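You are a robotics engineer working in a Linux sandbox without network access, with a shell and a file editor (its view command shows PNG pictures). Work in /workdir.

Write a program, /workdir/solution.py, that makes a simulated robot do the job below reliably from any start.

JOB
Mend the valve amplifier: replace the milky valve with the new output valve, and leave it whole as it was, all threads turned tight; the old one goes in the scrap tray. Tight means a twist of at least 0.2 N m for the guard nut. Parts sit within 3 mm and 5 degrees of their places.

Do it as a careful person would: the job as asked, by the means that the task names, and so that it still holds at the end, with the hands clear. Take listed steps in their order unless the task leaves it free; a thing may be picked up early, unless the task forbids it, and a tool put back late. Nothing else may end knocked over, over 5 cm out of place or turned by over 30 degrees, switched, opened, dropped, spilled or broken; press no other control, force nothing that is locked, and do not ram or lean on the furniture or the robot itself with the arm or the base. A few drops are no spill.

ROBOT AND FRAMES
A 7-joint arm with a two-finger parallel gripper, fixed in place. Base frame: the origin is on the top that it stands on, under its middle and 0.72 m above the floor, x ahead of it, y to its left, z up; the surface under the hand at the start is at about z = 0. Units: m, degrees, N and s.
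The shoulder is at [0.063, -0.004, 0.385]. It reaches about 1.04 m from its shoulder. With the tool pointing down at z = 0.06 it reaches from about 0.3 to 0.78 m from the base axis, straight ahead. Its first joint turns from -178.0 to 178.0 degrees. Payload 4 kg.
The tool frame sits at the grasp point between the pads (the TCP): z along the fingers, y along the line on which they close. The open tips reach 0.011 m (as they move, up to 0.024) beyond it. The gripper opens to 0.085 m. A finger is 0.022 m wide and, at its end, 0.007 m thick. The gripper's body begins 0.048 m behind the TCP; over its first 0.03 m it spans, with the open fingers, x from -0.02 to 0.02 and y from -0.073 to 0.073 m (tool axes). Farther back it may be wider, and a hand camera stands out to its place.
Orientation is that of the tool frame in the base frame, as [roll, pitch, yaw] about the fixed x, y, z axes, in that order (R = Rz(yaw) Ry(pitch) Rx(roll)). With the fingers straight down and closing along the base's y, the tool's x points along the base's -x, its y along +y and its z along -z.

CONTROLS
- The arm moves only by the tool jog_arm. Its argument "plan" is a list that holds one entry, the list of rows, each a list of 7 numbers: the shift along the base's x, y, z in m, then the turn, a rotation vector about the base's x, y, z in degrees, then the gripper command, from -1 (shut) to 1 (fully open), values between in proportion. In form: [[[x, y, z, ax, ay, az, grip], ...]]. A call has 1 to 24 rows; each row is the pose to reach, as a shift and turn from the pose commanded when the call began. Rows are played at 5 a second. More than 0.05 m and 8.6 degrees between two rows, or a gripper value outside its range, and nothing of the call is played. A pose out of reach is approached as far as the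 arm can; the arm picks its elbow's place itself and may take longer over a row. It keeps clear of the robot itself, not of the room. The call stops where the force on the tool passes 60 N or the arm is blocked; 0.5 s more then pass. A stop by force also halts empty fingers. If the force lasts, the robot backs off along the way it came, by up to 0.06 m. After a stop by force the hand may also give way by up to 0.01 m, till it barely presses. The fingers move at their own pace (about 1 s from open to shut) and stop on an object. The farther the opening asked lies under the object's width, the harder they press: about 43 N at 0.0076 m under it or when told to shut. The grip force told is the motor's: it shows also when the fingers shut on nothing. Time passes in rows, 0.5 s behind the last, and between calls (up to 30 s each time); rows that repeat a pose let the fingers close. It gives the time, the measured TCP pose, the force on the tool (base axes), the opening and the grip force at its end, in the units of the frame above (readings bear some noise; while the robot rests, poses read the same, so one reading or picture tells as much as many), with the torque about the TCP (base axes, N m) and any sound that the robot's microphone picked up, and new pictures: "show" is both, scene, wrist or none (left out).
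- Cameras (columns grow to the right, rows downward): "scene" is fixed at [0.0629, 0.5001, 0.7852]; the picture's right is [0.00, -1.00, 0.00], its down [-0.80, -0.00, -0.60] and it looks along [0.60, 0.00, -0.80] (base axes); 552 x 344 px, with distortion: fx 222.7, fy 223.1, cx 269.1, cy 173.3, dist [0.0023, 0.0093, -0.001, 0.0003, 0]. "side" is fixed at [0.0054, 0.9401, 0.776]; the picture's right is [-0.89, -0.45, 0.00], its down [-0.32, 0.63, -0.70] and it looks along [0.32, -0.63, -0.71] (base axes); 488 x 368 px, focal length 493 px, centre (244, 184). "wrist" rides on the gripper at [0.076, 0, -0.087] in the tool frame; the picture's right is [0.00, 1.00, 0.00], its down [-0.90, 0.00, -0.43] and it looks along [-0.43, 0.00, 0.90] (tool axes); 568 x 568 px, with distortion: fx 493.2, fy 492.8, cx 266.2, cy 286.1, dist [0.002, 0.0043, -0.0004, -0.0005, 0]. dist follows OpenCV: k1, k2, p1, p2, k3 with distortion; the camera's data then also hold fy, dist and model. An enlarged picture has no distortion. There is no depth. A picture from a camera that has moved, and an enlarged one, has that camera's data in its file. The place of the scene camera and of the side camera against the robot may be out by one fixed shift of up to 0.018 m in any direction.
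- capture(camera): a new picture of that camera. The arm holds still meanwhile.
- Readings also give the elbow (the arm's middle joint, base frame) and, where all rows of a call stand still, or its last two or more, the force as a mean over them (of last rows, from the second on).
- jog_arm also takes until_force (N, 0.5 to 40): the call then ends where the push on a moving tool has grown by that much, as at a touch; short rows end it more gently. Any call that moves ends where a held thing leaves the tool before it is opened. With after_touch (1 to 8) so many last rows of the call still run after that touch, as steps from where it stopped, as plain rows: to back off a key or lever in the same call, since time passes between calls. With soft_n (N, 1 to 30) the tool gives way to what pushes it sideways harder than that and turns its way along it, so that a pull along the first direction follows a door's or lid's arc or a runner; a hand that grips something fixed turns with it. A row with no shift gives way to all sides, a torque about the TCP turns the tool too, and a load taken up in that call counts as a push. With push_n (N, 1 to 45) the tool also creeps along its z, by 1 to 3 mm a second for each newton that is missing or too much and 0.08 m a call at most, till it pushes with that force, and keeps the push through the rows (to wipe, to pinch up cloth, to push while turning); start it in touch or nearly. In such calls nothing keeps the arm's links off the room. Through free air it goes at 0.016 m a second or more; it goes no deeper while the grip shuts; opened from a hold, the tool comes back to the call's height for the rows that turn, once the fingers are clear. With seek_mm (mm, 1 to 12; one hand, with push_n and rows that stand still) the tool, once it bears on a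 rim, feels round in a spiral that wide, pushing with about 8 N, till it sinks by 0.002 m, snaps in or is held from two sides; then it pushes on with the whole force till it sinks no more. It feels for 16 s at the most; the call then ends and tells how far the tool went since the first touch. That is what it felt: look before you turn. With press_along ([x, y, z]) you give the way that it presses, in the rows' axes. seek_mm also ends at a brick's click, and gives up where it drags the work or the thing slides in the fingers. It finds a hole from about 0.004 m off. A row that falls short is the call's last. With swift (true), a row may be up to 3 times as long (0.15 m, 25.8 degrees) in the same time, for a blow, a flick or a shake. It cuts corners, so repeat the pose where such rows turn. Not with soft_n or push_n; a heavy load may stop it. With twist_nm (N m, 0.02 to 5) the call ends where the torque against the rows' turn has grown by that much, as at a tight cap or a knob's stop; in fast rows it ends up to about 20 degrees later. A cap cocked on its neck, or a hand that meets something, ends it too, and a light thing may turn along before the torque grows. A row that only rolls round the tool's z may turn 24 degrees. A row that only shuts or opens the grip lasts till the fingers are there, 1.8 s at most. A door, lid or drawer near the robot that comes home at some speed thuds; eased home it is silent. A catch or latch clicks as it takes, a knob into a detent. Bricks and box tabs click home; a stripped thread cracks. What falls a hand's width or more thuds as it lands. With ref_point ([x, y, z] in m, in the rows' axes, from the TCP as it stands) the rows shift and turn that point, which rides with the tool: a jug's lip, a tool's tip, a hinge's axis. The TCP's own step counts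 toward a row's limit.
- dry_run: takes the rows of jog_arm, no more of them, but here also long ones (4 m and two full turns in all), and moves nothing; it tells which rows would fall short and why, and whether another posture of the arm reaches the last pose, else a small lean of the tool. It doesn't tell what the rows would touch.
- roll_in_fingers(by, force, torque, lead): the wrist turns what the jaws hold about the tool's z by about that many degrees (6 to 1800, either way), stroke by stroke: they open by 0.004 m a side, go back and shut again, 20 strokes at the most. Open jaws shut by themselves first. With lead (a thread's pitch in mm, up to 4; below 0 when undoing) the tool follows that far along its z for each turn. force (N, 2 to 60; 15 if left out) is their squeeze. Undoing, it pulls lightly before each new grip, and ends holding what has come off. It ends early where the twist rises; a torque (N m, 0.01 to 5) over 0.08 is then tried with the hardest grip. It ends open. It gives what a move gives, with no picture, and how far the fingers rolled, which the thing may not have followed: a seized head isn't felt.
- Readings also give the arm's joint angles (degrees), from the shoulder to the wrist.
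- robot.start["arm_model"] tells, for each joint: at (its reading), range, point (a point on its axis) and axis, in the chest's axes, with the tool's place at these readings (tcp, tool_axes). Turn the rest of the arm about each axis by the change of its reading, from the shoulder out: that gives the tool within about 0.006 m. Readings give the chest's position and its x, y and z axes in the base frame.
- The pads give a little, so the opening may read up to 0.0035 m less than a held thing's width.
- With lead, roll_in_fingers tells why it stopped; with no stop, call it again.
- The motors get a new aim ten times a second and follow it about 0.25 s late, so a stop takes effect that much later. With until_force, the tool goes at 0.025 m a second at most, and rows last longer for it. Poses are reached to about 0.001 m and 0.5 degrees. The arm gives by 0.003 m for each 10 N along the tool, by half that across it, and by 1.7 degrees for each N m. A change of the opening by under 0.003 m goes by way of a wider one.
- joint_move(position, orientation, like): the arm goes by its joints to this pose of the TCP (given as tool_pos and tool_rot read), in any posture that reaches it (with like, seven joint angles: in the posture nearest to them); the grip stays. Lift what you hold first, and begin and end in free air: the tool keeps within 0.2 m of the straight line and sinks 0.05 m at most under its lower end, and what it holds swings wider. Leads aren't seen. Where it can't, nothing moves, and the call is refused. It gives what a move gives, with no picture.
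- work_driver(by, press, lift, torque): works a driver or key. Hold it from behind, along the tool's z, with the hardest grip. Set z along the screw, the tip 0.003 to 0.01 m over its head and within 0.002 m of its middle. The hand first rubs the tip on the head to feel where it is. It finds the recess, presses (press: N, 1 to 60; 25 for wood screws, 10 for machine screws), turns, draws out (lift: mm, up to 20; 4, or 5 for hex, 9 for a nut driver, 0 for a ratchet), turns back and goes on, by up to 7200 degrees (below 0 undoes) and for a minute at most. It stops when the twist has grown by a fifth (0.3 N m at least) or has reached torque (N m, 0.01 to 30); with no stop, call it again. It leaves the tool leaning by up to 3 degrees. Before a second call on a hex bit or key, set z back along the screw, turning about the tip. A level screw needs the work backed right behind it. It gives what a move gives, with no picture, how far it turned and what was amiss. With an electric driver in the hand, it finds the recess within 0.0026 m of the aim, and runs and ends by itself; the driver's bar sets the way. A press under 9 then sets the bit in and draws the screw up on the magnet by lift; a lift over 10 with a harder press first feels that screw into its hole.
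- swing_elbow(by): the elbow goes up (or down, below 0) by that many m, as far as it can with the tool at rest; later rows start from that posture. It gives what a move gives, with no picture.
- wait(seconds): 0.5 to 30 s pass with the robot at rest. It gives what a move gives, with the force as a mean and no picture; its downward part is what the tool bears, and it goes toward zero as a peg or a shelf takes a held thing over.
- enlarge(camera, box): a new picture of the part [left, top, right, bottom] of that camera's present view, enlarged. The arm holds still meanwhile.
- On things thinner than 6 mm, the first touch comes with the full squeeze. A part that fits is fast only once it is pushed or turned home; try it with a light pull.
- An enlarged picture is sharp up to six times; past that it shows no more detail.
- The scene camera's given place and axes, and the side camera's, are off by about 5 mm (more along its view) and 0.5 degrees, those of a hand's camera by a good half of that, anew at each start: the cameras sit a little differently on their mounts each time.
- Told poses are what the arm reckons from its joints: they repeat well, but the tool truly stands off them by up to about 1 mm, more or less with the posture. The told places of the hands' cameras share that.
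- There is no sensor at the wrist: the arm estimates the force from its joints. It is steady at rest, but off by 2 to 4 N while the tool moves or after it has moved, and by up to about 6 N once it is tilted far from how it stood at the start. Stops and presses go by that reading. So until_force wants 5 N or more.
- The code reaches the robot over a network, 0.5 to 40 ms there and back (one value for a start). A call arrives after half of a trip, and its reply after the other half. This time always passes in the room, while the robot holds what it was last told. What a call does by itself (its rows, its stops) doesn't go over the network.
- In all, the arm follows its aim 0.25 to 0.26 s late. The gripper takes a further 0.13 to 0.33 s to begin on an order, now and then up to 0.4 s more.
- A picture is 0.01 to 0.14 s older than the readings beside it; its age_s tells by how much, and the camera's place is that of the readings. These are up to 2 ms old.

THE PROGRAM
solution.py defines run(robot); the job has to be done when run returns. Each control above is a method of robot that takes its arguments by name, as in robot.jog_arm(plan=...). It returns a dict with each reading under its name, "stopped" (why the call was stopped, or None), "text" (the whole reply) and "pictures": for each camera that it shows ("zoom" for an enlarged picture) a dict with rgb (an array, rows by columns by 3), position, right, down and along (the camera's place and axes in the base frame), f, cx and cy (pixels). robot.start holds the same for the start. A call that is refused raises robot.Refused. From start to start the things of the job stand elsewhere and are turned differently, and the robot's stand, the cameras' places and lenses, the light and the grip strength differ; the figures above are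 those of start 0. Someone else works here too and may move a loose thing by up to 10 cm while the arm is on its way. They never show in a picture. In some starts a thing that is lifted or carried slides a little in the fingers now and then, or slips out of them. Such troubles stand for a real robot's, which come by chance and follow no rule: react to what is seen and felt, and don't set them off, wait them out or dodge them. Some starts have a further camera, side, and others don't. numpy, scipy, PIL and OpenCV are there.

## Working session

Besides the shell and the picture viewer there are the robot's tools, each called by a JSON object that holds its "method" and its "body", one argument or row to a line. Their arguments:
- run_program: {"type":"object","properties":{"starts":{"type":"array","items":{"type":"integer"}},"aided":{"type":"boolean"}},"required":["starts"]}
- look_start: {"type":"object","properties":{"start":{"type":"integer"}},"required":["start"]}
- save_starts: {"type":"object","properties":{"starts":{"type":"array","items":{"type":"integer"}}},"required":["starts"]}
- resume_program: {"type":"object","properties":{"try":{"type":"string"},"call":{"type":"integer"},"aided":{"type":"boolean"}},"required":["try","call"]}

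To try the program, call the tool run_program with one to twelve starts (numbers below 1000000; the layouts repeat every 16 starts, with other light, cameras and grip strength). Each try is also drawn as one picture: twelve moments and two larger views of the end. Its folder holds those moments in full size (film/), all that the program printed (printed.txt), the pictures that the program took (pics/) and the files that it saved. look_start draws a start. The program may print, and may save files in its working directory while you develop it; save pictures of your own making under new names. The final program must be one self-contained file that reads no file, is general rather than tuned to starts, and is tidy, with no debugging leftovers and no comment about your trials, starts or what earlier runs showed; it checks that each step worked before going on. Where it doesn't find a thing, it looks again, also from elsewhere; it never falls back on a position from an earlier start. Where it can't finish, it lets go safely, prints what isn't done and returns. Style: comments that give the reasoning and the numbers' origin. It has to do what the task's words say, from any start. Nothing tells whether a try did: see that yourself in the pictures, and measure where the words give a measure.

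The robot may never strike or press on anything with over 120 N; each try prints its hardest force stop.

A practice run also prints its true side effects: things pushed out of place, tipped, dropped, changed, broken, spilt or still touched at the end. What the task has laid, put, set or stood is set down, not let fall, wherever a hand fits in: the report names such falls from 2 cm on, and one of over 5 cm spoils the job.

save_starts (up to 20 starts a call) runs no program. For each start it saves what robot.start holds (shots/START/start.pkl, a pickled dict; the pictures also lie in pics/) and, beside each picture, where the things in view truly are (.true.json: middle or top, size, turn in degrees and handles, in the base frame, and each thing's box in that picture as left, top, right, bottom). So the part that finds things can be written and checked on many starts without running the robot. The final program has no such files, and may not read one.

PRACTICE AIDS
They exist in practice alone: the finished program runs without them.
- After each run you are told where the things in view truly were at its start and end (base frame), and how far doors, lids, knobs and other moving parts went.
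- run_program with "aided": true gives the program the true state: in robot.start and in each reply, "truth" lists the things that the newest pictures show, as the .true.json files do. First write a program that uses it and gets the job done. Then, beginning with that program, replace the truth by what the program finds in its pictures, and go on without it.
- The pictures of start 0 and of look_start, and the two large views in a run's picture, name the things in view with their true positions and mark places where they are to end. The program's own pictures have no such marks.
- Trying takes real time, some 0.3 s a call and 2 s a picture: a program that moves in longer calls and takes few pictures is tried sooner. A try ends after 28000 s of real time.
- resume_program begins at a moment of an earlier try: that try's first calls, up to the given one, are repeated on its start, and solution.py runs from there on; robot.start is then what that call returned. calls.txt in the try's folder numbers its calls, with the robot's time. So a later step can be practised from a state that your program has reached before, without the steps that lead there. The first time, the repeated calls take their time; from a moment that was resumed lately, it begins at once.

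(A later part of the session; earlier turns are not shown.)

View /tmp/m.png

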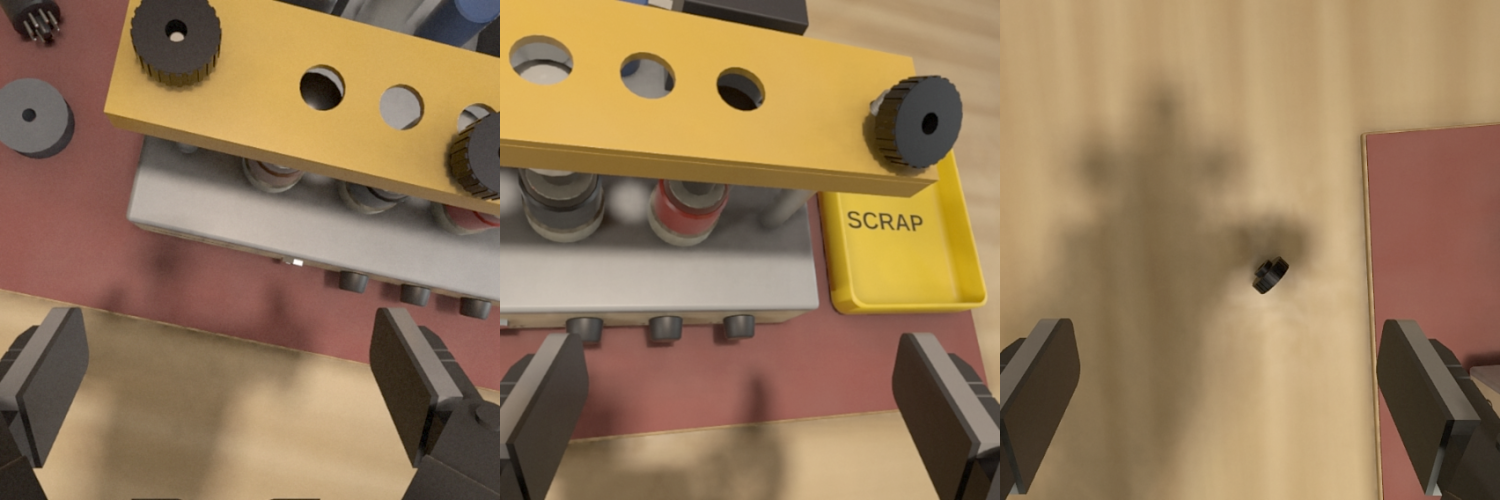

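```bash
cd /workdir && wc -l src/*.py && cat src/p1_geom.py src/p2_kin.py
```

```text
  150 src/p1_geom.py
  172 src/p2_kin.py
  327 src/p3_vis.py
  278 src/p4_hand.py
  169 src/p5_parts.py
  567 src/p6_job.py
 1663 total
"""Mends the valve amplifier: nuts and guard off, valves swapped, guard and nuts back on.

Lengths are in metres and angles in degrees.  A pose is a 4 x 4 matrix.  The amplifier's frame
has its origin on the table under the middle of the guard, x along the guard toward the scrap
tray, y toward the transformers and z up.  Sizes of things are measured from pictures.
"""
from contextlib import suppress
from functools import partial
from itertools import product

import cv2
import numpy as np
from scipy.ndimage import gaussian_filter1d
from scipy.spatial.transform import Rotation

X, Y, Z = np.eye(3)

# The amplifier and what stands by it, in its own frame.
BOARD_TOP = 0.009
CHASSIS_TOP = 0.065
GUARD_TOP = 0.166
GUARD_HALF = np.array([0.124, 0.025])
GUARD_DEPTH = 0.015
VENTS_X = 0.028 * np.arange(-2, 3)
VENT_RADIUS = 0.0075
STUDS_X = (0.105, -0.105)
STUD_TOP = 0.174
SOCKETS_X = (0.0, 0.056, -0.056)
TRAY_AT = np.array([0.222, 0.025])
TRAY_HALF = np.array([0.05, 0.065])
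TRAY_FLOOR = 0.013
TRAY_RIM = 0.037
STAND_AT = np.array([-0.215, 0.0])

# A nut's frame lies in the middle of its top face.
NUT_RADIUS = 0.0132
NUT_HEIGHT = 0.013
NUT_HEAD = 0.009    # the knurled part; a narrower collar lies under it
NUT_PITCH = 0.001
NUT_TURNS = 6       # the stud stands 8 mm proud, and its first 2 mm carry no thread

# A valve's frame lies at the tip of its spigot, with z toward the dome.
VALVE_LENGTH = 0.089
BASE_SPAN = (0.012, 0.034)
BASE_RADIUS = 0.0162
GLASS_RADIUS = 0.0146
GLASS_MIDDLE = 0.056
VALVE_SEAT = 0.066

# The gripper.
FULL_OPENING = 0.0852
SHUT = 0.0
HOVER = 0.04    # the last and the first stretch of a way are straight down and up, and slow
STROKE = 180    # a nut is turned this far at a time, to keep the elbow in
RUN_UP = 0.03   # the fingers come down this far behind a part that they are to push
LEAST_BEND = 20  # with the elbow straighter than this, the arm moves jerkily
FLOORS = ("table", "board", "tray")


class Failure(Exception):
    """A step cannot be finished."""


class Lost(Exception):
    """A thing has slipped out of the fingers, or was not caught by them."""


# ---------------------------------------------------------------- geometry

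def unit(v):
    return np.asarray(v, float) / np.linalg.norm(v)


def level(angle):
    """The level direction at this azimuth."""
    return np.array([np.cos(np.radians(angle)), np.sin(np.radians(angle)), 0.0])


def azimuth(v):
    return np.degrees(np.arctan2(v[1], v[0]))


def pose(shift=(0, 0, 0), turn=(0, 0, 0)):
    """The pose with this shift and this rotation vector."""
    T = np.eye(4)
    T[:3, :3] = cv2.Rodrigues(np.radians(np.asarray(turn, float)))[0]
    T[:3, 3] = shift
    return T


def frame(origin, z, x):
    """The pose with this z axis, and with its x axis as near to x as can be."""
    z = unit(z)
    x = unit(x - z * np.dot(x, z))
    T = np.eye(4)
    T[:3] = np.column_stack([x, np.cross(z, x), z, origin])
    return T


def inverse(T):
    return np.linalg.inv(T)


def place(T, points):
    return np.asarray(points, float) @ T[:3, :3].T + T[:3, 3]


def downward(point, yaw):
    """The tool's pose at this point with the fingers straight down and its x at this azimuth."""
    return frame(point, -Z, level(yaw))


def shifted(T, shift):
    return pose(shift) @ T


def turned(T, turn):
    """T turned about its own origin by a rotation vector in the outer axes."""
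    return pose(T[:3, 3], turn) @ pose(-T[:3, 3]) @ T


def gap(start, end):
    """The shift and the rotation vector that lead from one pose to another."""
    turn = Rotation.from_matrix(end[:3, :3] @ start[:3, :3].T).as_rotvec(degrees=True)
    return end[:3, 3] - start[:3, 3], turn


def span(low, high, step):
    return np.linspace(low, high, max(2, int(np.ceil(abs(high - low) / step)) + 1))


def box_skin(xs, ys, zs, step):
    """Points on the faces of a box."""
    grid = np.stack(np.meshgrid(*[span(*r, step) for r in (xs, ys, zs)], indexing="ij"), -1)
    outer = np.ones(grid.shape[:3], bool)
    outer[1:-1, 1:-1, 1:-1] = False
    return grid[outer]


def ring(count):
    a = np.arange(count) * 2 * np.pi / count
    return np.column_stack([np.cos(a), np.sin(a), 0 * a])


def tube_skin(radius, zs, step):
    """Points on the wall of a cylinder about the z axis."""
    around = radius * ring(max(6, int(2 * np.pi * radius / step)))
    return np.vstack([around + z * Z for z in span(*zs, step)])


# ---------------------------------------------------------------- the arm's joints

class Chain:
    """Forward and inverse kinematics from the arm model that the robot tells."""

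    def __init__(self, start):
        model = start["arm_model"]
        axes = np.array(start["chest axes"])
        chest = frame(start["chest position"], axes[2], axes[0])
        self.at = np.array(model["at"])
        self.limits = np.array(model["range"])
        self.points = place(chest, model["point"])
        self.axes = np.array(model["axis"]) @ chest[:3, :3].T
        tool_axes = np.array(model["tool_axes"])
        self.tool = chest @ frame(model["tcp"], tool_axes[2], tool_axes[0])
        self.wrist_in_tool = place(inverse(self.tool), self.points[5])
        self.reach = np.linalg.norm(np.diff(self.points[[1, 3, 5]], axis=0), axis=1).sum()

    def forward(self, q):
        """The tool's pose, and a point on each joint's axis with that axis."""
        T, points, axes = np.eye(4), [], []
        for point, axis, angle in zip(self.points, self.axes, q - self.at):
            points.append(place(T, point))
            axes.append(T[:3, :3] @ axis)
            step = pose(turn=axis * angle)
            step[:3, 3] = point - step[:3, :3] @ point
            T = T @ step
        return T @ self.tool, np.array(points), np.array(axes)

    def postures(self, tool, swing):
        """Elbow-up joint angles for this tool pose, with the third joint at `swing`."""
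        wrist = place(tool, self.wrist_in_tool)
        if np.linalg.norm(wrist - self.points[1]) > self.reach:
            return []
        q = np.array([azimuth(wrist - self.points[0]), 30, swing, 90, 0, 0, 0.0])
        for _ in range(25):  # joints 1, 2 and 4 place the wrist ...
            now, points, axes = self.forward(q)
            miss = wrist - points[5]
            if np.linalg.norm(miss) < 1e-4:
                break
            jacobian = np.cross(axes, points[5] - points)[[0, 1, 3]].T
            step = np.degrees(np.linalg.lstsq(jacobian, miss, rcond=1e-3)[0])
            q[[0, 1, 3]] += step / max(1, np.abs(step).max() / 25)
        else:
            return []
        # ... and the last three, whose axes meet there, turn the tool.
        basis = frame(wrist, axes[4], np.cross(axes[5], axes[4]))[:3, :3]
        M = basis.T @ tool[:3, :3] @ now[:3, :3].T @ basis
        found = []
        for side in (1, -1):
            q[4] = azimuth(side * M[:, 2])
            q[5] = side * np.degrees(np.arccos(np.clip(M[2, 2], -1, 1)))
            q[6] = azimuth(side * M[2] * [-1, 1, 0]) * np.sign(axes[4] @ axes[6])
            if self.slack(q) > 0:
                found.append(q.copy())
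        return found

    def follow(self, q, tool):
        """The posture that a straight move from q to a tool pose ends in, or None."""
        for _ in range(40):
            now, points, axes = self.forward(q)
            shift, turn = gap(now, tool)
            miss = np.concatenate([shift, np.radians(turn)])
            if np.linalg.norm(miss) < 1e-3:
                return q if self.slack(q) > -6 else None
            jacobian = np.hstack([np.cross(axes, now[:3, 3] - points), axes]).T
            step = np.degrees(np.linalg.lstsq(jacobian, miss, rcond=1e-3)[0])
            q = q + step / max(1, np.abs(step).max() / 8)
        return None

    @staticmethod
    def raised(q, angle):
        """The posture with the upper arm nearer to upright by this angle."""
        return q - np.clip(q[1], -angle, angle) * np.eye(7)[1]

    def slack(self, q):
        """How far the joints stand inside their ranges, less 6 degrees kept for small moves."""
        return min((q - self.limits[:, 0]).min(), (self.limits[:, 1] - q).min()) - 6

    def strain(self, q):
        """Low for a posture with the elbow up and no joint near its end or stretched out."""
        return (abs(q[2]) + 0.3 * abs(q[4]) + 0.1 * abs(q[6]) + 4 * max(0, 20 - self.slack(q))
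                + 4 * max(0, 35 - q[3]) + 2 * max(0, 25 - abs(q[5])) + 30 * (q[5] < 0))


# ---------------------------------------------------------------- what is in the way

def fingertip(opening):
    """How far the tips reach beyond the TCP: they move on an arc as the fingers shut."""
    return np.interp(opening, [0.035, 0.06, FULL_OPENING], [0.024, 0.020, 0.011])


def hand_skin(opening):
    """Points on the gripper, its cameras and the wrist, in the tool frame."""
    tip, pad = fingertip(opening), opening / 2
    knee, knuckle = np.array([0, pad + 0.032, tip - 0.046]), np.array([0, 0.071, -0.08])
    finger = np.vstack([
        box_skin((-0.011, 0.011), (pad, pad + 0.0075), (tip - 0.037, tip), 0.004),
        box_skin((-0.008, 0.008), (pad + 0.014, pad + 0.0145), (tip - 0.042, tip - 0.007), 0.005),
        box_skin((-0.0195, 0.0195), (pad, pad + 0.014), (-0.06, tip - 0.04), 0.008),
        *[knee + (knuckle - knee) * t + x * X
          for t in span(0, 1, 0.1) for x in (-0.014, -0.005, 0.005, 0.014)],
        box_skin((-0.014, 0.014), (0.05, 0.071), (-0.1, -0.08), 0.01)])
    return np.vstack([
        finger, finger * [1, -1, 1],
        box_skin((-0.02, 0.02), (-0.03, 0.03), (-0.06, -0.048), 0.008),
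        tube_skin(0.043, (-0.125, -0.068), 0.012),
        tube_skin(0.05, (-0.36, -0.135), 0.02),
        box_skin((0.04, 0.098), (-0.022, 0.022), (-0.12, -0.07), 0.01),
        box_skin((0.04, 0.088), (-0.05, 0.05), (-0.2, -0.135), 0.015)])


class Solid:
    """A box, or with a radius a cylinder along z, given in the frame T."""

    def __init__(self, T, xs, ys, zs, radius=0.0):
        limits = np.array([xs, ys, zs], float)
        self.middle = T @ pose(limits.mean(1))
        self.into = inverse(self.middle)
        self.half = np.abs(limits[:, 1] - limits[:, 0]) / 2
        self.radius = radius
        self.top = self.middle[2, 3] + self.half[2]

    @classmethod
    def cylinder(cls, T, x, y, radius, zs):
        return cls(T, (x, x), (y, y), zs, radius)

    def distances(self, points):
        out = np.abs(place(self.into, points)) - self.half
        beside = np.hypot(*np.maximum(out[:, :2], 0).T) + np.minimum(out[:, :2].max(1), 0)
        out = np.column_stack([beside - self.radius, out[:, 2]])
        return np.hypot(*np.maximum(out, 0).T) + np.minimum(out.max(1), 0)

    def corners(self):
        box = box_skin(*np.outer(self.half, [-1, 1]), 10)
        return place(self.middle, (box[:, None] + self.radius * ring(16)).reshape(-1, 3))


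def robot_solids(cameras):
    """The table, and what belongs to the robot, by name."""
    base = np.eye(4)
    return {"table": Solid(base, (-2, 2), (-2, 2), (-1, 0)),
            "robot's plate": Solid(base, (-0.09, 0.135), (-0.145, 0.215), (0, 0.1)),
            "mast": Solid.cylinder(base, -0.05, 0.155, 0.028, (0, 1.5)),
            **{("camera", k): Solid(pose(position), *[(-0.03, 0.03)] * 3)
               for k, position in enumerate(cameras)}}


def bench_solids(amp):
    """The amplifier and what stands about it, by name."""
    return {
        "board": Solid(amp, (-0.29, 0.29), (-0.11, 0.16), (-1, BOARD_TOP)),
        "chassis": Solid(amp, (-0.131, 0.131), (-0.051, 0.121), (0, CHASSIS_TOP)),
        "knobs": Solid(amp, (-0.11, 0.11), (-0.068, 0), (0.015, 0.06)),
        "transformers": Solid(amp, (-0.118, 0.113), (0.056, 0.12), (0, 0.129)),
        "stand": Solid.cylinder(amp, *STAND_AT, 0.0245, (0, 0.0255)),
        "leaflet": Solid(amp @ pose((0, 0.17, 0), (-45, 0, 0)), (-0.33, 0.3), (0, 0.2), (0, 0.4)),
        "microphone": Solid(amp, (0.25, 0.37), (0.23, 0.6), (0.2, 0.42)),
        "cloths": Solid(amp, (0.4, 0.7), (0.0, 0.4), (0, 0.09)),
        **{("post", x): Solid.cylinder(amp, x, 0, 0.0065, (0, STUD_TOP)) for x in STUDS_X},
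        **{("valve", x): Solid.cylinder(amp, x, 0, BASE_RADIUS, (0, VALVE_SEAT + VALVE_LENGTH))
           for x in SOCKETS_X}}


def tray_solids(tray):
    """The floor and the four walls of a tray whose frame lies on the table under its middle."""
    (x, y), wall, zs = TRAY_HALF, 0.005, (0, TRAY_RIM)
    return {"tray": Solid(tray, (-x, x), (-y, y), (-1, TRAY_FLOOR)),
            **{("rim x", s): Solid(tray, (s * x, s * (x + wall)), (-y, y), zs) for s in (1, -1)},
            **{("rim y", s): Solid(tray, (-x, x), (s * y, s * (y + wall)), zs) for s in (1, -1)}}
```

```bash
cd /workdir && cat src/p3_vis.py
```

```text
# ---------------------------------------------------------------- pictures

def ramp(values, low, high):
    return np.clip((values - low) / (high - low), 0, 1)


def sample(image, pixels):
    """The image at these pixels (an array of rows by columns by 2), interpolated."""
    pixels = pixels.astype(np.float32)
    return cv2.remap(image, pixels[..., 0], pixels[..., 1], cv2.INTER_LINEAR,
                     borderMode=cv2.BORDER_REPLICATE)


class View:
    """A picture, its camera, and which of its pixels show the scene rather than the hand."""

    def __init__(self, picture, mount=np.eye(4)):
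        self.rgb = picture["rgb"].astype(np.float32)
        self.camera = frame(picture["position"], picture["along"], picture["right"]) @ mount
        self.focal = np.array([picture["f"], picture.get("fy", picture["f"])])
        self.centre = np.array([picture["cx"], picture["cy"]])
        self.dist = np.array(picture.get("dist", np.zeros(5)))
        self.clear = np.zeros(self.rgb.shape[:2], np.uint8)
        self.clear[2:-2, 2:-2] = 1

    def project(self, local):
        """The pixels of points given in the camera's own frame."""
        xy = np.clip(local[..., :2] / np.maximum(local[..., 2:], 1e-3), -3, 3)
        k1, k2, p1, p2, k3 = self.dist
        r2 = (xy ** 2).sum(-1, keepdims=True)
        gain = 1 + r2 * (k1 + r2 * (k2 + r2 * k3)) + 2 * (xy @ [p2, p1])[..., None]
        return (xy * gain + r2 * [p2, p1]) * self.focal + self.centre

    def pixels(self, points):
        return self.project(place(inverse(self.camera), points))

    def scale(self, point):
        """Pixels to the metre at this point."""
        return self.focal[0] / max(place(inverse(self.camera), point)[2], 0.03)

    def hide(self, points):
        """Leave out the part of the picture that these points span."""
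        local = place(inverse(self.camera), points)
        pixels = self.project(local[local[:, 2] > 0.03])
        if len(pixels) > 2:
            cv2.fillConvexPoly(self.clear, cv2.convexHull(np.round(pixels).astype(np.int32)), 0)

    def lookup(self, image, pixels):
        """The image's values at these pixels, and whether they show the scene."""
        height, width = self.clear.shape
        columns = np.clip(np.round(pixels[..., 0]), 0, width - 1).astype(int)
        rows = np.clip(np.round(pixels[..., 1]), 0, height - 1).astype(int)
        return image[rows, columns], self.clear[rows, columns] > 0

    def colours(self):
        """Soft maps of yellow and red.  Ratios of channels don't change with light and shade:
        log green/blue is over 1 on guard and tray, 0.4 on the table and 0 on the board;
        log red/green is 0.8 on the board and under 0.4 on the others."""
        r, g, b = np.log(cv2.GaussianBlur(self.rgb, (0, 0), 0.7) + 4).transpose(2, 0, 1)
        return ramp(g - b, 0.5, 0.75), ramp(r - g, 0.35, 0.6) * ramp(g - b, 0.45, 0.25)

    def light(self):
        """Log of the red channel, in which black parts stand out from board and table alike."""
        return np.log(cv2.GaussianBlur(self.rgb[..., 0], (0, 0), 0.7) + 8)

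    def warmth(self):
        """High on board, table and guard, low on black or grey parts, in sun and in shade."""
        r, _, b = np.log(cv2.GaussianBlur(self.rgb, (0, 0), 0.7) + 8).transpose(2, 0, 1)
        return r - 0.85 * b

    def unblackness(self):
        """Low on black parts, also where they lie on grey metal."""
        return self.warmth() + 0.5 * self.light()

    def yellowness(self):
        """A map whose edges are those of the guard, whatever the light on it."""
        _, g, b = cv2.GaussianBlur(self.rgb, (0, 0), 0.7).transpose(2, 0, 1)
        return 2 * (g - b) / (g + b + 40)


# ---------------------------------------------------------------- finding things roughly

def patch(xs, ys, z, step):
    x, y = np.meshgrid(span(*xs, step), span(*ys, step))
    return np.column_stack([x.ravel(), y.ravel(), np.full(x.size, z)])


def square(half, step):
    return patch((-half, half), (-half, half), 0, step)


def best_place(view, pattern, places, yaws, most):
    """The pose at which a pattern fits the picture best, and its score of at most 1.

    A pattern is a list of (map, points of the thing, the map's expected values there); at most
    `most` points of each are used.  The score is their mean correlation, lessened where the map
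    is flat (it should vary by well over 0.05) or where points are out of sight.
    """
    into = inverse(view.camera)
    origins = place(into, places).astype(np.float32)
    best = (-np.inf, None)
    for yaw in yaws:
        turn = into[:3, :3] @ pose(turn=yaw * Z)[:3, :3]
        score = 0
        for image, points, expected in pattern:
            some = np.random.default_rng(0).permutation(len(points))[:most]
            local = origins[:, None] + (points[some] @ turn.T).astype(np.float32)
            values, clear = view.lookup(image, view.project(local))
            share = clear / np.maximum(clear.sum(1, keepdims=True), 1)
            a, b = [v - (share * v).sum(1, keepdims=True) for v in (values, expected[some])]
            spreads = [(share * v * v).sum(1) + 0.05 ** 2 for v in (a, b)]
            score += (share * a * b).sum(1) * np.sqrt(clear.mean(1) / (spreads[0] * spreads[1]))
        k = int(np.argmax(score))
        if score[k] / len(pattern) > best[0]:
            best = (score[k] / len(pattern), pose(places[k], yaw * Z))
    return best


def spots(view, mask, z, step):
    """The places at height z that the marked pixels show, thinned out to one in each cell."""
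    rows, columns = np.nonzero(mask & (view.clear > 0))
    rays = np.column_stack([(np.column_stack([columns, rows]) - view.centre) / view.focal,
                            np.ones(len(rows))]) @ view.camera[:3, :3].T
    rays, eye = rays[rays[:, 2] < -0.1], view.camera[:3, 3]
    points = eye + rays * ((z - eye[2]) / rays[:, 2:])
    points = points[np.hypot(*points[:, :2].T) < 1.0]
    cells = np.unique(np.round(points[:, :2] / step), axis=0) * step
    return np.column_stack([cells, np.full(len(cells), z)])


def search(view, pattern, places, step, yaws):
    """best_place over the given places and yaws, then twice more finely about the best."""
    if len(places) == 0:
        return 0.0, np.eye(4)
    score, T = best_place(view, pattern, places, yaws, 200)
    turns = np.linspace(-1, 1, 7) * (yaws[1] - yaws[0]) if len(yaws) > 1 else np.zeros(1)
    for fine in (1, 1 / 3):
        near = T[:3, 3] + fine * square(step, step / 2.9)
        score, T = best_place(view, pattern, near, azimuth(T[:3, 0]) + fine * turns, 2000)
    return score, T


def within(points, xs, half_y):
    return (points[:, 0] > xs[0]) & (points[:, 0] < xs[1]) & (np.abs(points[:, 1]) < half_y)


def spot_amplifier(view):
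    """A score and the amplifier's frame, from the colours of board, tray and guard."""
    yellow, red = view.colours()
    floor = patch((-0.33, 0.33), (-0.15, 0.2), BOARD_TOP, 0.012)
    tray = within(floor - [*TRAY_AT, 0], (-TRAY_HALF[0], TRAY_HALF[0]), TRAY_HALF[1])
    board = within(floor - 0.025 * Y, (-0.29, 0.29), 0.135) & ~tray
    open_floor = ~within(floor - 0.1 * Y, (-0.15, 0.15), 0.16)
    chassis = patch((-0.125, 0.125), (-0.045, 0.11), CHASSIS_TOP, 0.02)
    guard = patch((-0.12, 0.12), (-0.02, 0.02), GUARD_TOP, 0.01)
    pattern = [(red, np.vstack([floor[open_floor], chassis]), np.r_[board[open_floor], 0 * chassis[:, 0]]),
               (yellow, np.vstack([floor[open_floor], guard]), np.r_[tray[open_floor], 1 + 0 * guard[:, 0]])]
    reds = spots(view, red > 0.8, 0, 0.025)[:, None] + square(0.1, 0.025)
    places = np.unique(np.round(reds.reshape(-1, 3) / 0.025), axis=0) * 0.025
    return search(view, pattern, places, 0.025, np.arange(0, 360, 10))


def spot_guard(view, places, yaws, nuts_on=False):
    """A score and the guard's frame: more yellow than what is round it and seen in its vents.

    With the nuts on, these mark its ends, beyond which the yellow tray may show.
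    """
    x, y = GUARD_HALF
    reach = x if nuts_on else x + 0.02
    points = patch((-reach, reach), (-y - 0.01, y + 0.01), 0, 0.002)
    vents = np.hypot(np.abs(points[:, :1] - VENTS_X).min(1), points[:, 1]) < VENT_RADIUS
    nuts = np.hypot(np.abs(points[:, :1] - STUDS_X).min(1), points[:, 1]) < NUT_RADIUS * nuts_on
    points[nuts, 2] = NUT_HEIGHT / 2
    sheet = within(points, (-x, x), y) & ~vents & ~nuts
    return search(view, [(view.yellowness(), points, 1.0 * sheet)], places, 0.006, yaws)


def spot_tray(view, places):
    """A score and the tray's frame, which lies on the table: a yellow oblong with a rim."""
    x, y = TRAY_HALF + 0.005
    points = patch((-x - 0.02, x + 0.02), (-y - 0.02, y + 0.02), TRAY_RIM - 0.007, 0.003)
    pattern = [(view.yellowness(), points, 1.0 * within(points, (-x, x), y))]
    return search(view, pattern, places, 0.008, np.arange(0, 180, 10))


def spot_nut(view, places):
    """A score and the frame of a nut that lies flat: a black disc with light all round it."""
    points = square(0.024, 0.002) - NUT_HEAD / 2 * Z
    r = np.hypot(*points[:, :2].T)
    keep = (r > 0.005) & (r < 0.024)
    pattern = [(view.unblackness(), points[keep], ramp(r[keep], 0.012, 0.016))]
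    return search(view, pattern, places, 0.004, [0])


def spot_valve(view, places):
    """A score and the frame of a valve that lies with its middle at one of the places.

    Its base is black from side to side, while the glass shows a black core only half as wide.
    """
    points = patch((-0.01, VALVE_LENGTH + 0.01), (-0.025, 0.025), 0, 0.0015)
    warmth = np.ones(len(points))
    for xs, radius, value in [((0.002, 0.012), 0.01, 0.3), ((0, 0.012), 0.004, 0),
                              (BASE_SPAN, BASE_RADIUS, 0), ((BASE_SPAN[1], 0.076), GLASS_RADIUS, 0.55),
                              ((0.038, 0.068), 0.007, 0.05), ((0.076, 0.082), 0.014, 0.15),
                              ((0.082, 0.088), 0.012, 0.1)]:
        warmth[within(points, xs, radius)] = value
    pattern = [(view.warmth(), points - VALVE_LENGTH / 2 * X, warmth)]
    one = search(view, pattern, places, 0.005, np.arange(0, 360, 10))
    near = one[1][:3, 3] + square(0.01, 0.005)
    other = search(view, pattern, near, 0.005, azimuth(-one[1][:3, 0]) + np.array([-5, 0, 5]))
    score, T = max(one, other, key=lambda found: found[0])
    return score, frame(T[:3, 3] - VALVE_LENGTH / 2 * T[:3, 0], T[:3, 0], -Z)


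# ---------------------------------------------------------------- fitting outlines

def prism_outline(eye, points, normals, depth):
    """The outline of a plate whose top face has these rim points and outward normals: where a
    wall faces the eye it is the wall's lower edge.  Gives points, tangents and the way out."""
    lower = np.einsum("ij,ij->i", normals, eye - points) > 0
    return (points - np.outer(lower * depth, Z), np.cross(Z, normals),
            normals + np.outer(1 - 2 * lower, Z))


def guard_outline(eye):
    """The guard's sides, ends and vents; its frame lies in the middle of its top face."""
    (x, y), sheet = GUARD_HALF, 0.002
    along, across = span(-x + 0.004, x - 0.004, 0.004), span(-y + 0.005, y - 0.005, 0.002)
    rims = [(v * X + VENT_RADIUS * ring(24), -ring(24), sheet) for v in VENTS_X]
    for s in (1, -1):
        rims.append((np.outer(along, X) + s * y * Y, np.tile(s * Y, (len(along), 1)), GUARD_DEPTH))
        rims.append((np.outer(across, Y) + s * x * X, np.tile(s * X, (len(across), 1)), sheet))
    return [np.vstack(part) for part in zip(*[prism_outline(eye, *rim) for rim in rims])]


def lathe_outline(eye, profile):
    """The outline of a convex turned part, given as (radius, z) from its foot to its top."""
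    profile = np.array(profile)
    faces = np.vstack([(0, -1), [unit(d[::-1] * [1, -1]) for d in np.diff(profile, axis=0)], (0, 1)])
    around, parts = ring(72), []
    for k, (radius, z) in enumerate(profile):  # a corner shows where just one of its faces does
        points = radius * around + z * Z
        below, above = [n * around + m * Z for n, m in faces[k:k + 2]]
        facing = [np.einsum("ij,ij->i", n, eye - points) > 0 for n in (below, above)]
        keep = facing[0] != facing[1]
        parts.append((points[keep], np.cross(Z, around[keep]), (below + above)[keep]))
    for (n, m), low, high in zip(faces[1:], profile, profile[1:]):  # where sight grazes a face
        cosine = (low[0] - m / n * (eye[2] - low[1])) / max(np.hypot(*eye[:2]), 1e-6)
        if abs(cosine) < 1:
            for side in (1, -1):
                out = level(azimuth(eye) + side * np.degrees(np.arccos(cosine)))
                a, b = low[0] * out + low[1] * Z, high[0] * out + high[1] * Z
                t = span(0.1, 0.9, 0.001 / np.linalg.norm(b - a))[:, None]
                parts.append((a + t * (b - a), unit(b - a) + 0 * t, n * out + m * Z + 0 * t))
    return [np.vstack(part) for part in zip(*parts)]


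def nut_outline(eye):
    return lathe_outline(eye, [(NUT_RADIUS, -NUT_HEAD), (NUT_RADIUS, 0)])


def valve_outline(eye):
    """The sides and the foot of the black base; the clear glass shows too little."""
    (low, high), radius = BASE_SPAN, BASE_RADIUS - 0.0005  # light spills over its dark edge
    parts = lathe_outline(eye, [(radius - 0.001, low), (radius, low + 0.001), (radius, high)])
    return [part[parts[0][:, 2] < high - 0.002] for part in parts]


def find_edges(view, image, pixels, normals, reach):
    """How far along each normal the image rises most steeply, whether it does so clearly,
    and whether that stretch is in plain view."""
    steps = np.arange(-reach - 2, reach + 2.1, 0.5)
    lines = pixels[:, None] + normals[:, None] * steps[:, None]
    slope = 2 * gaussian_filter1d(sample(image, lines), 1.6, axis=1, order=1)
    peak = 4 + np.argmax((slope * np.exp(-0.5 * (steps / reach) ** 2))[:, 4:-4], axis=1)
    before, at, after = [slope[np.arange(len(peak)), peak + k] for k in (-1, 0, 1)]
    fine = np.clip(0.5 * (before - after) / np.minimum(before - 2 * at + after, -1e-6), -1, 1)
    clear = view.lookup(image, lines[:, [4, len(steps) // 2, -5]])[1].all(1)
    return steps[peak] + 0.5 * fine, clear & (at > 0.03), clear


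def fit(views, images, outline, guess, spread, reaches, mount_spread=(0,) * 6):
    """Fit a thing's outline to the edges in some pictures.

    The images are brighter outside the thing than in it.  spread tells how far the guess may be
    off, as shifts and turns in the thing's own axes (0 holds one fixed); mount_spread tells the
    same of the camera's mount.  Edges are sought within each of the reaches (metres) in turn.
    Gives the pose, the correction of the mount, and the share of the outline that was matched.
    """
    spread = np.array([*spread, *mount_spread], float)
    x = np.zeros(12)

    def poses(x):
        x = x * spread
        return guess @ pose(x[:3], x[3:6]), pose(x[6:9], x[9:])

    def seen(view, x):
        thing, mount = poses(x)
        return inverse(view.camera @ mount) @ thing

    for reach in reaches:
        slopes, misses, widths, shown = [], [], [], 0
        for view, image in zip(views, images):
            T = seen(view, x)
            points, tangents, outward = outline(inverse(T)[:3, 3])
            pixels, ahead, out = [view.project(place(T, points + 1e-4 * d))
                                  for d in (0, tangents, outward)]
            normals = (ahead - pixels)[:, ::-1] * [1, -1]
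            normals *= np.sign(np.einsum("ij,ij->i", normals, out - pixels))[:, None]
            normals /= np.linalg.norm(normals, axis=1, keepdims=True) + 1e-12
            width = max(2.0, reach * view.scale(guess[:3, 3]))
            miss, good, clear = find_edges(view, image, pixels, normals, width)
            moved = [view.project(place(seen(view, x + 1e-3 * e), points)) for e in np.eye(12)]
            slopes.append(1e3 * np.einsum("kij,ij->ik", moved - pixels, normals)[good])
            misses.append(miss[good])
            widths.append(np.full(good.sum(), width))
            shown += clear.sum()
        J, misses, widths = np.vstack(slopes), np.concatenate(misses), np.concatenate(widths)
        step = np.zeros(12)
        for share in (1, 0.6, 0.4, 0.3, 0.25, 0.25):  # edges that don't agree count less and less
            left = (misses - J @ step) / (share * widths)
            weights = 1 / (1 + left ** 2) ** 2 / (0.5 * widths) ** 2
            step = np.linalg.solve((J.T * weights) @ J + np.eye(12), (J.T * weights) @ misses - x)
        x = x + step
    return (*poses(x), (np.abs(left) < 2).sum() / max(shown, 30))
```

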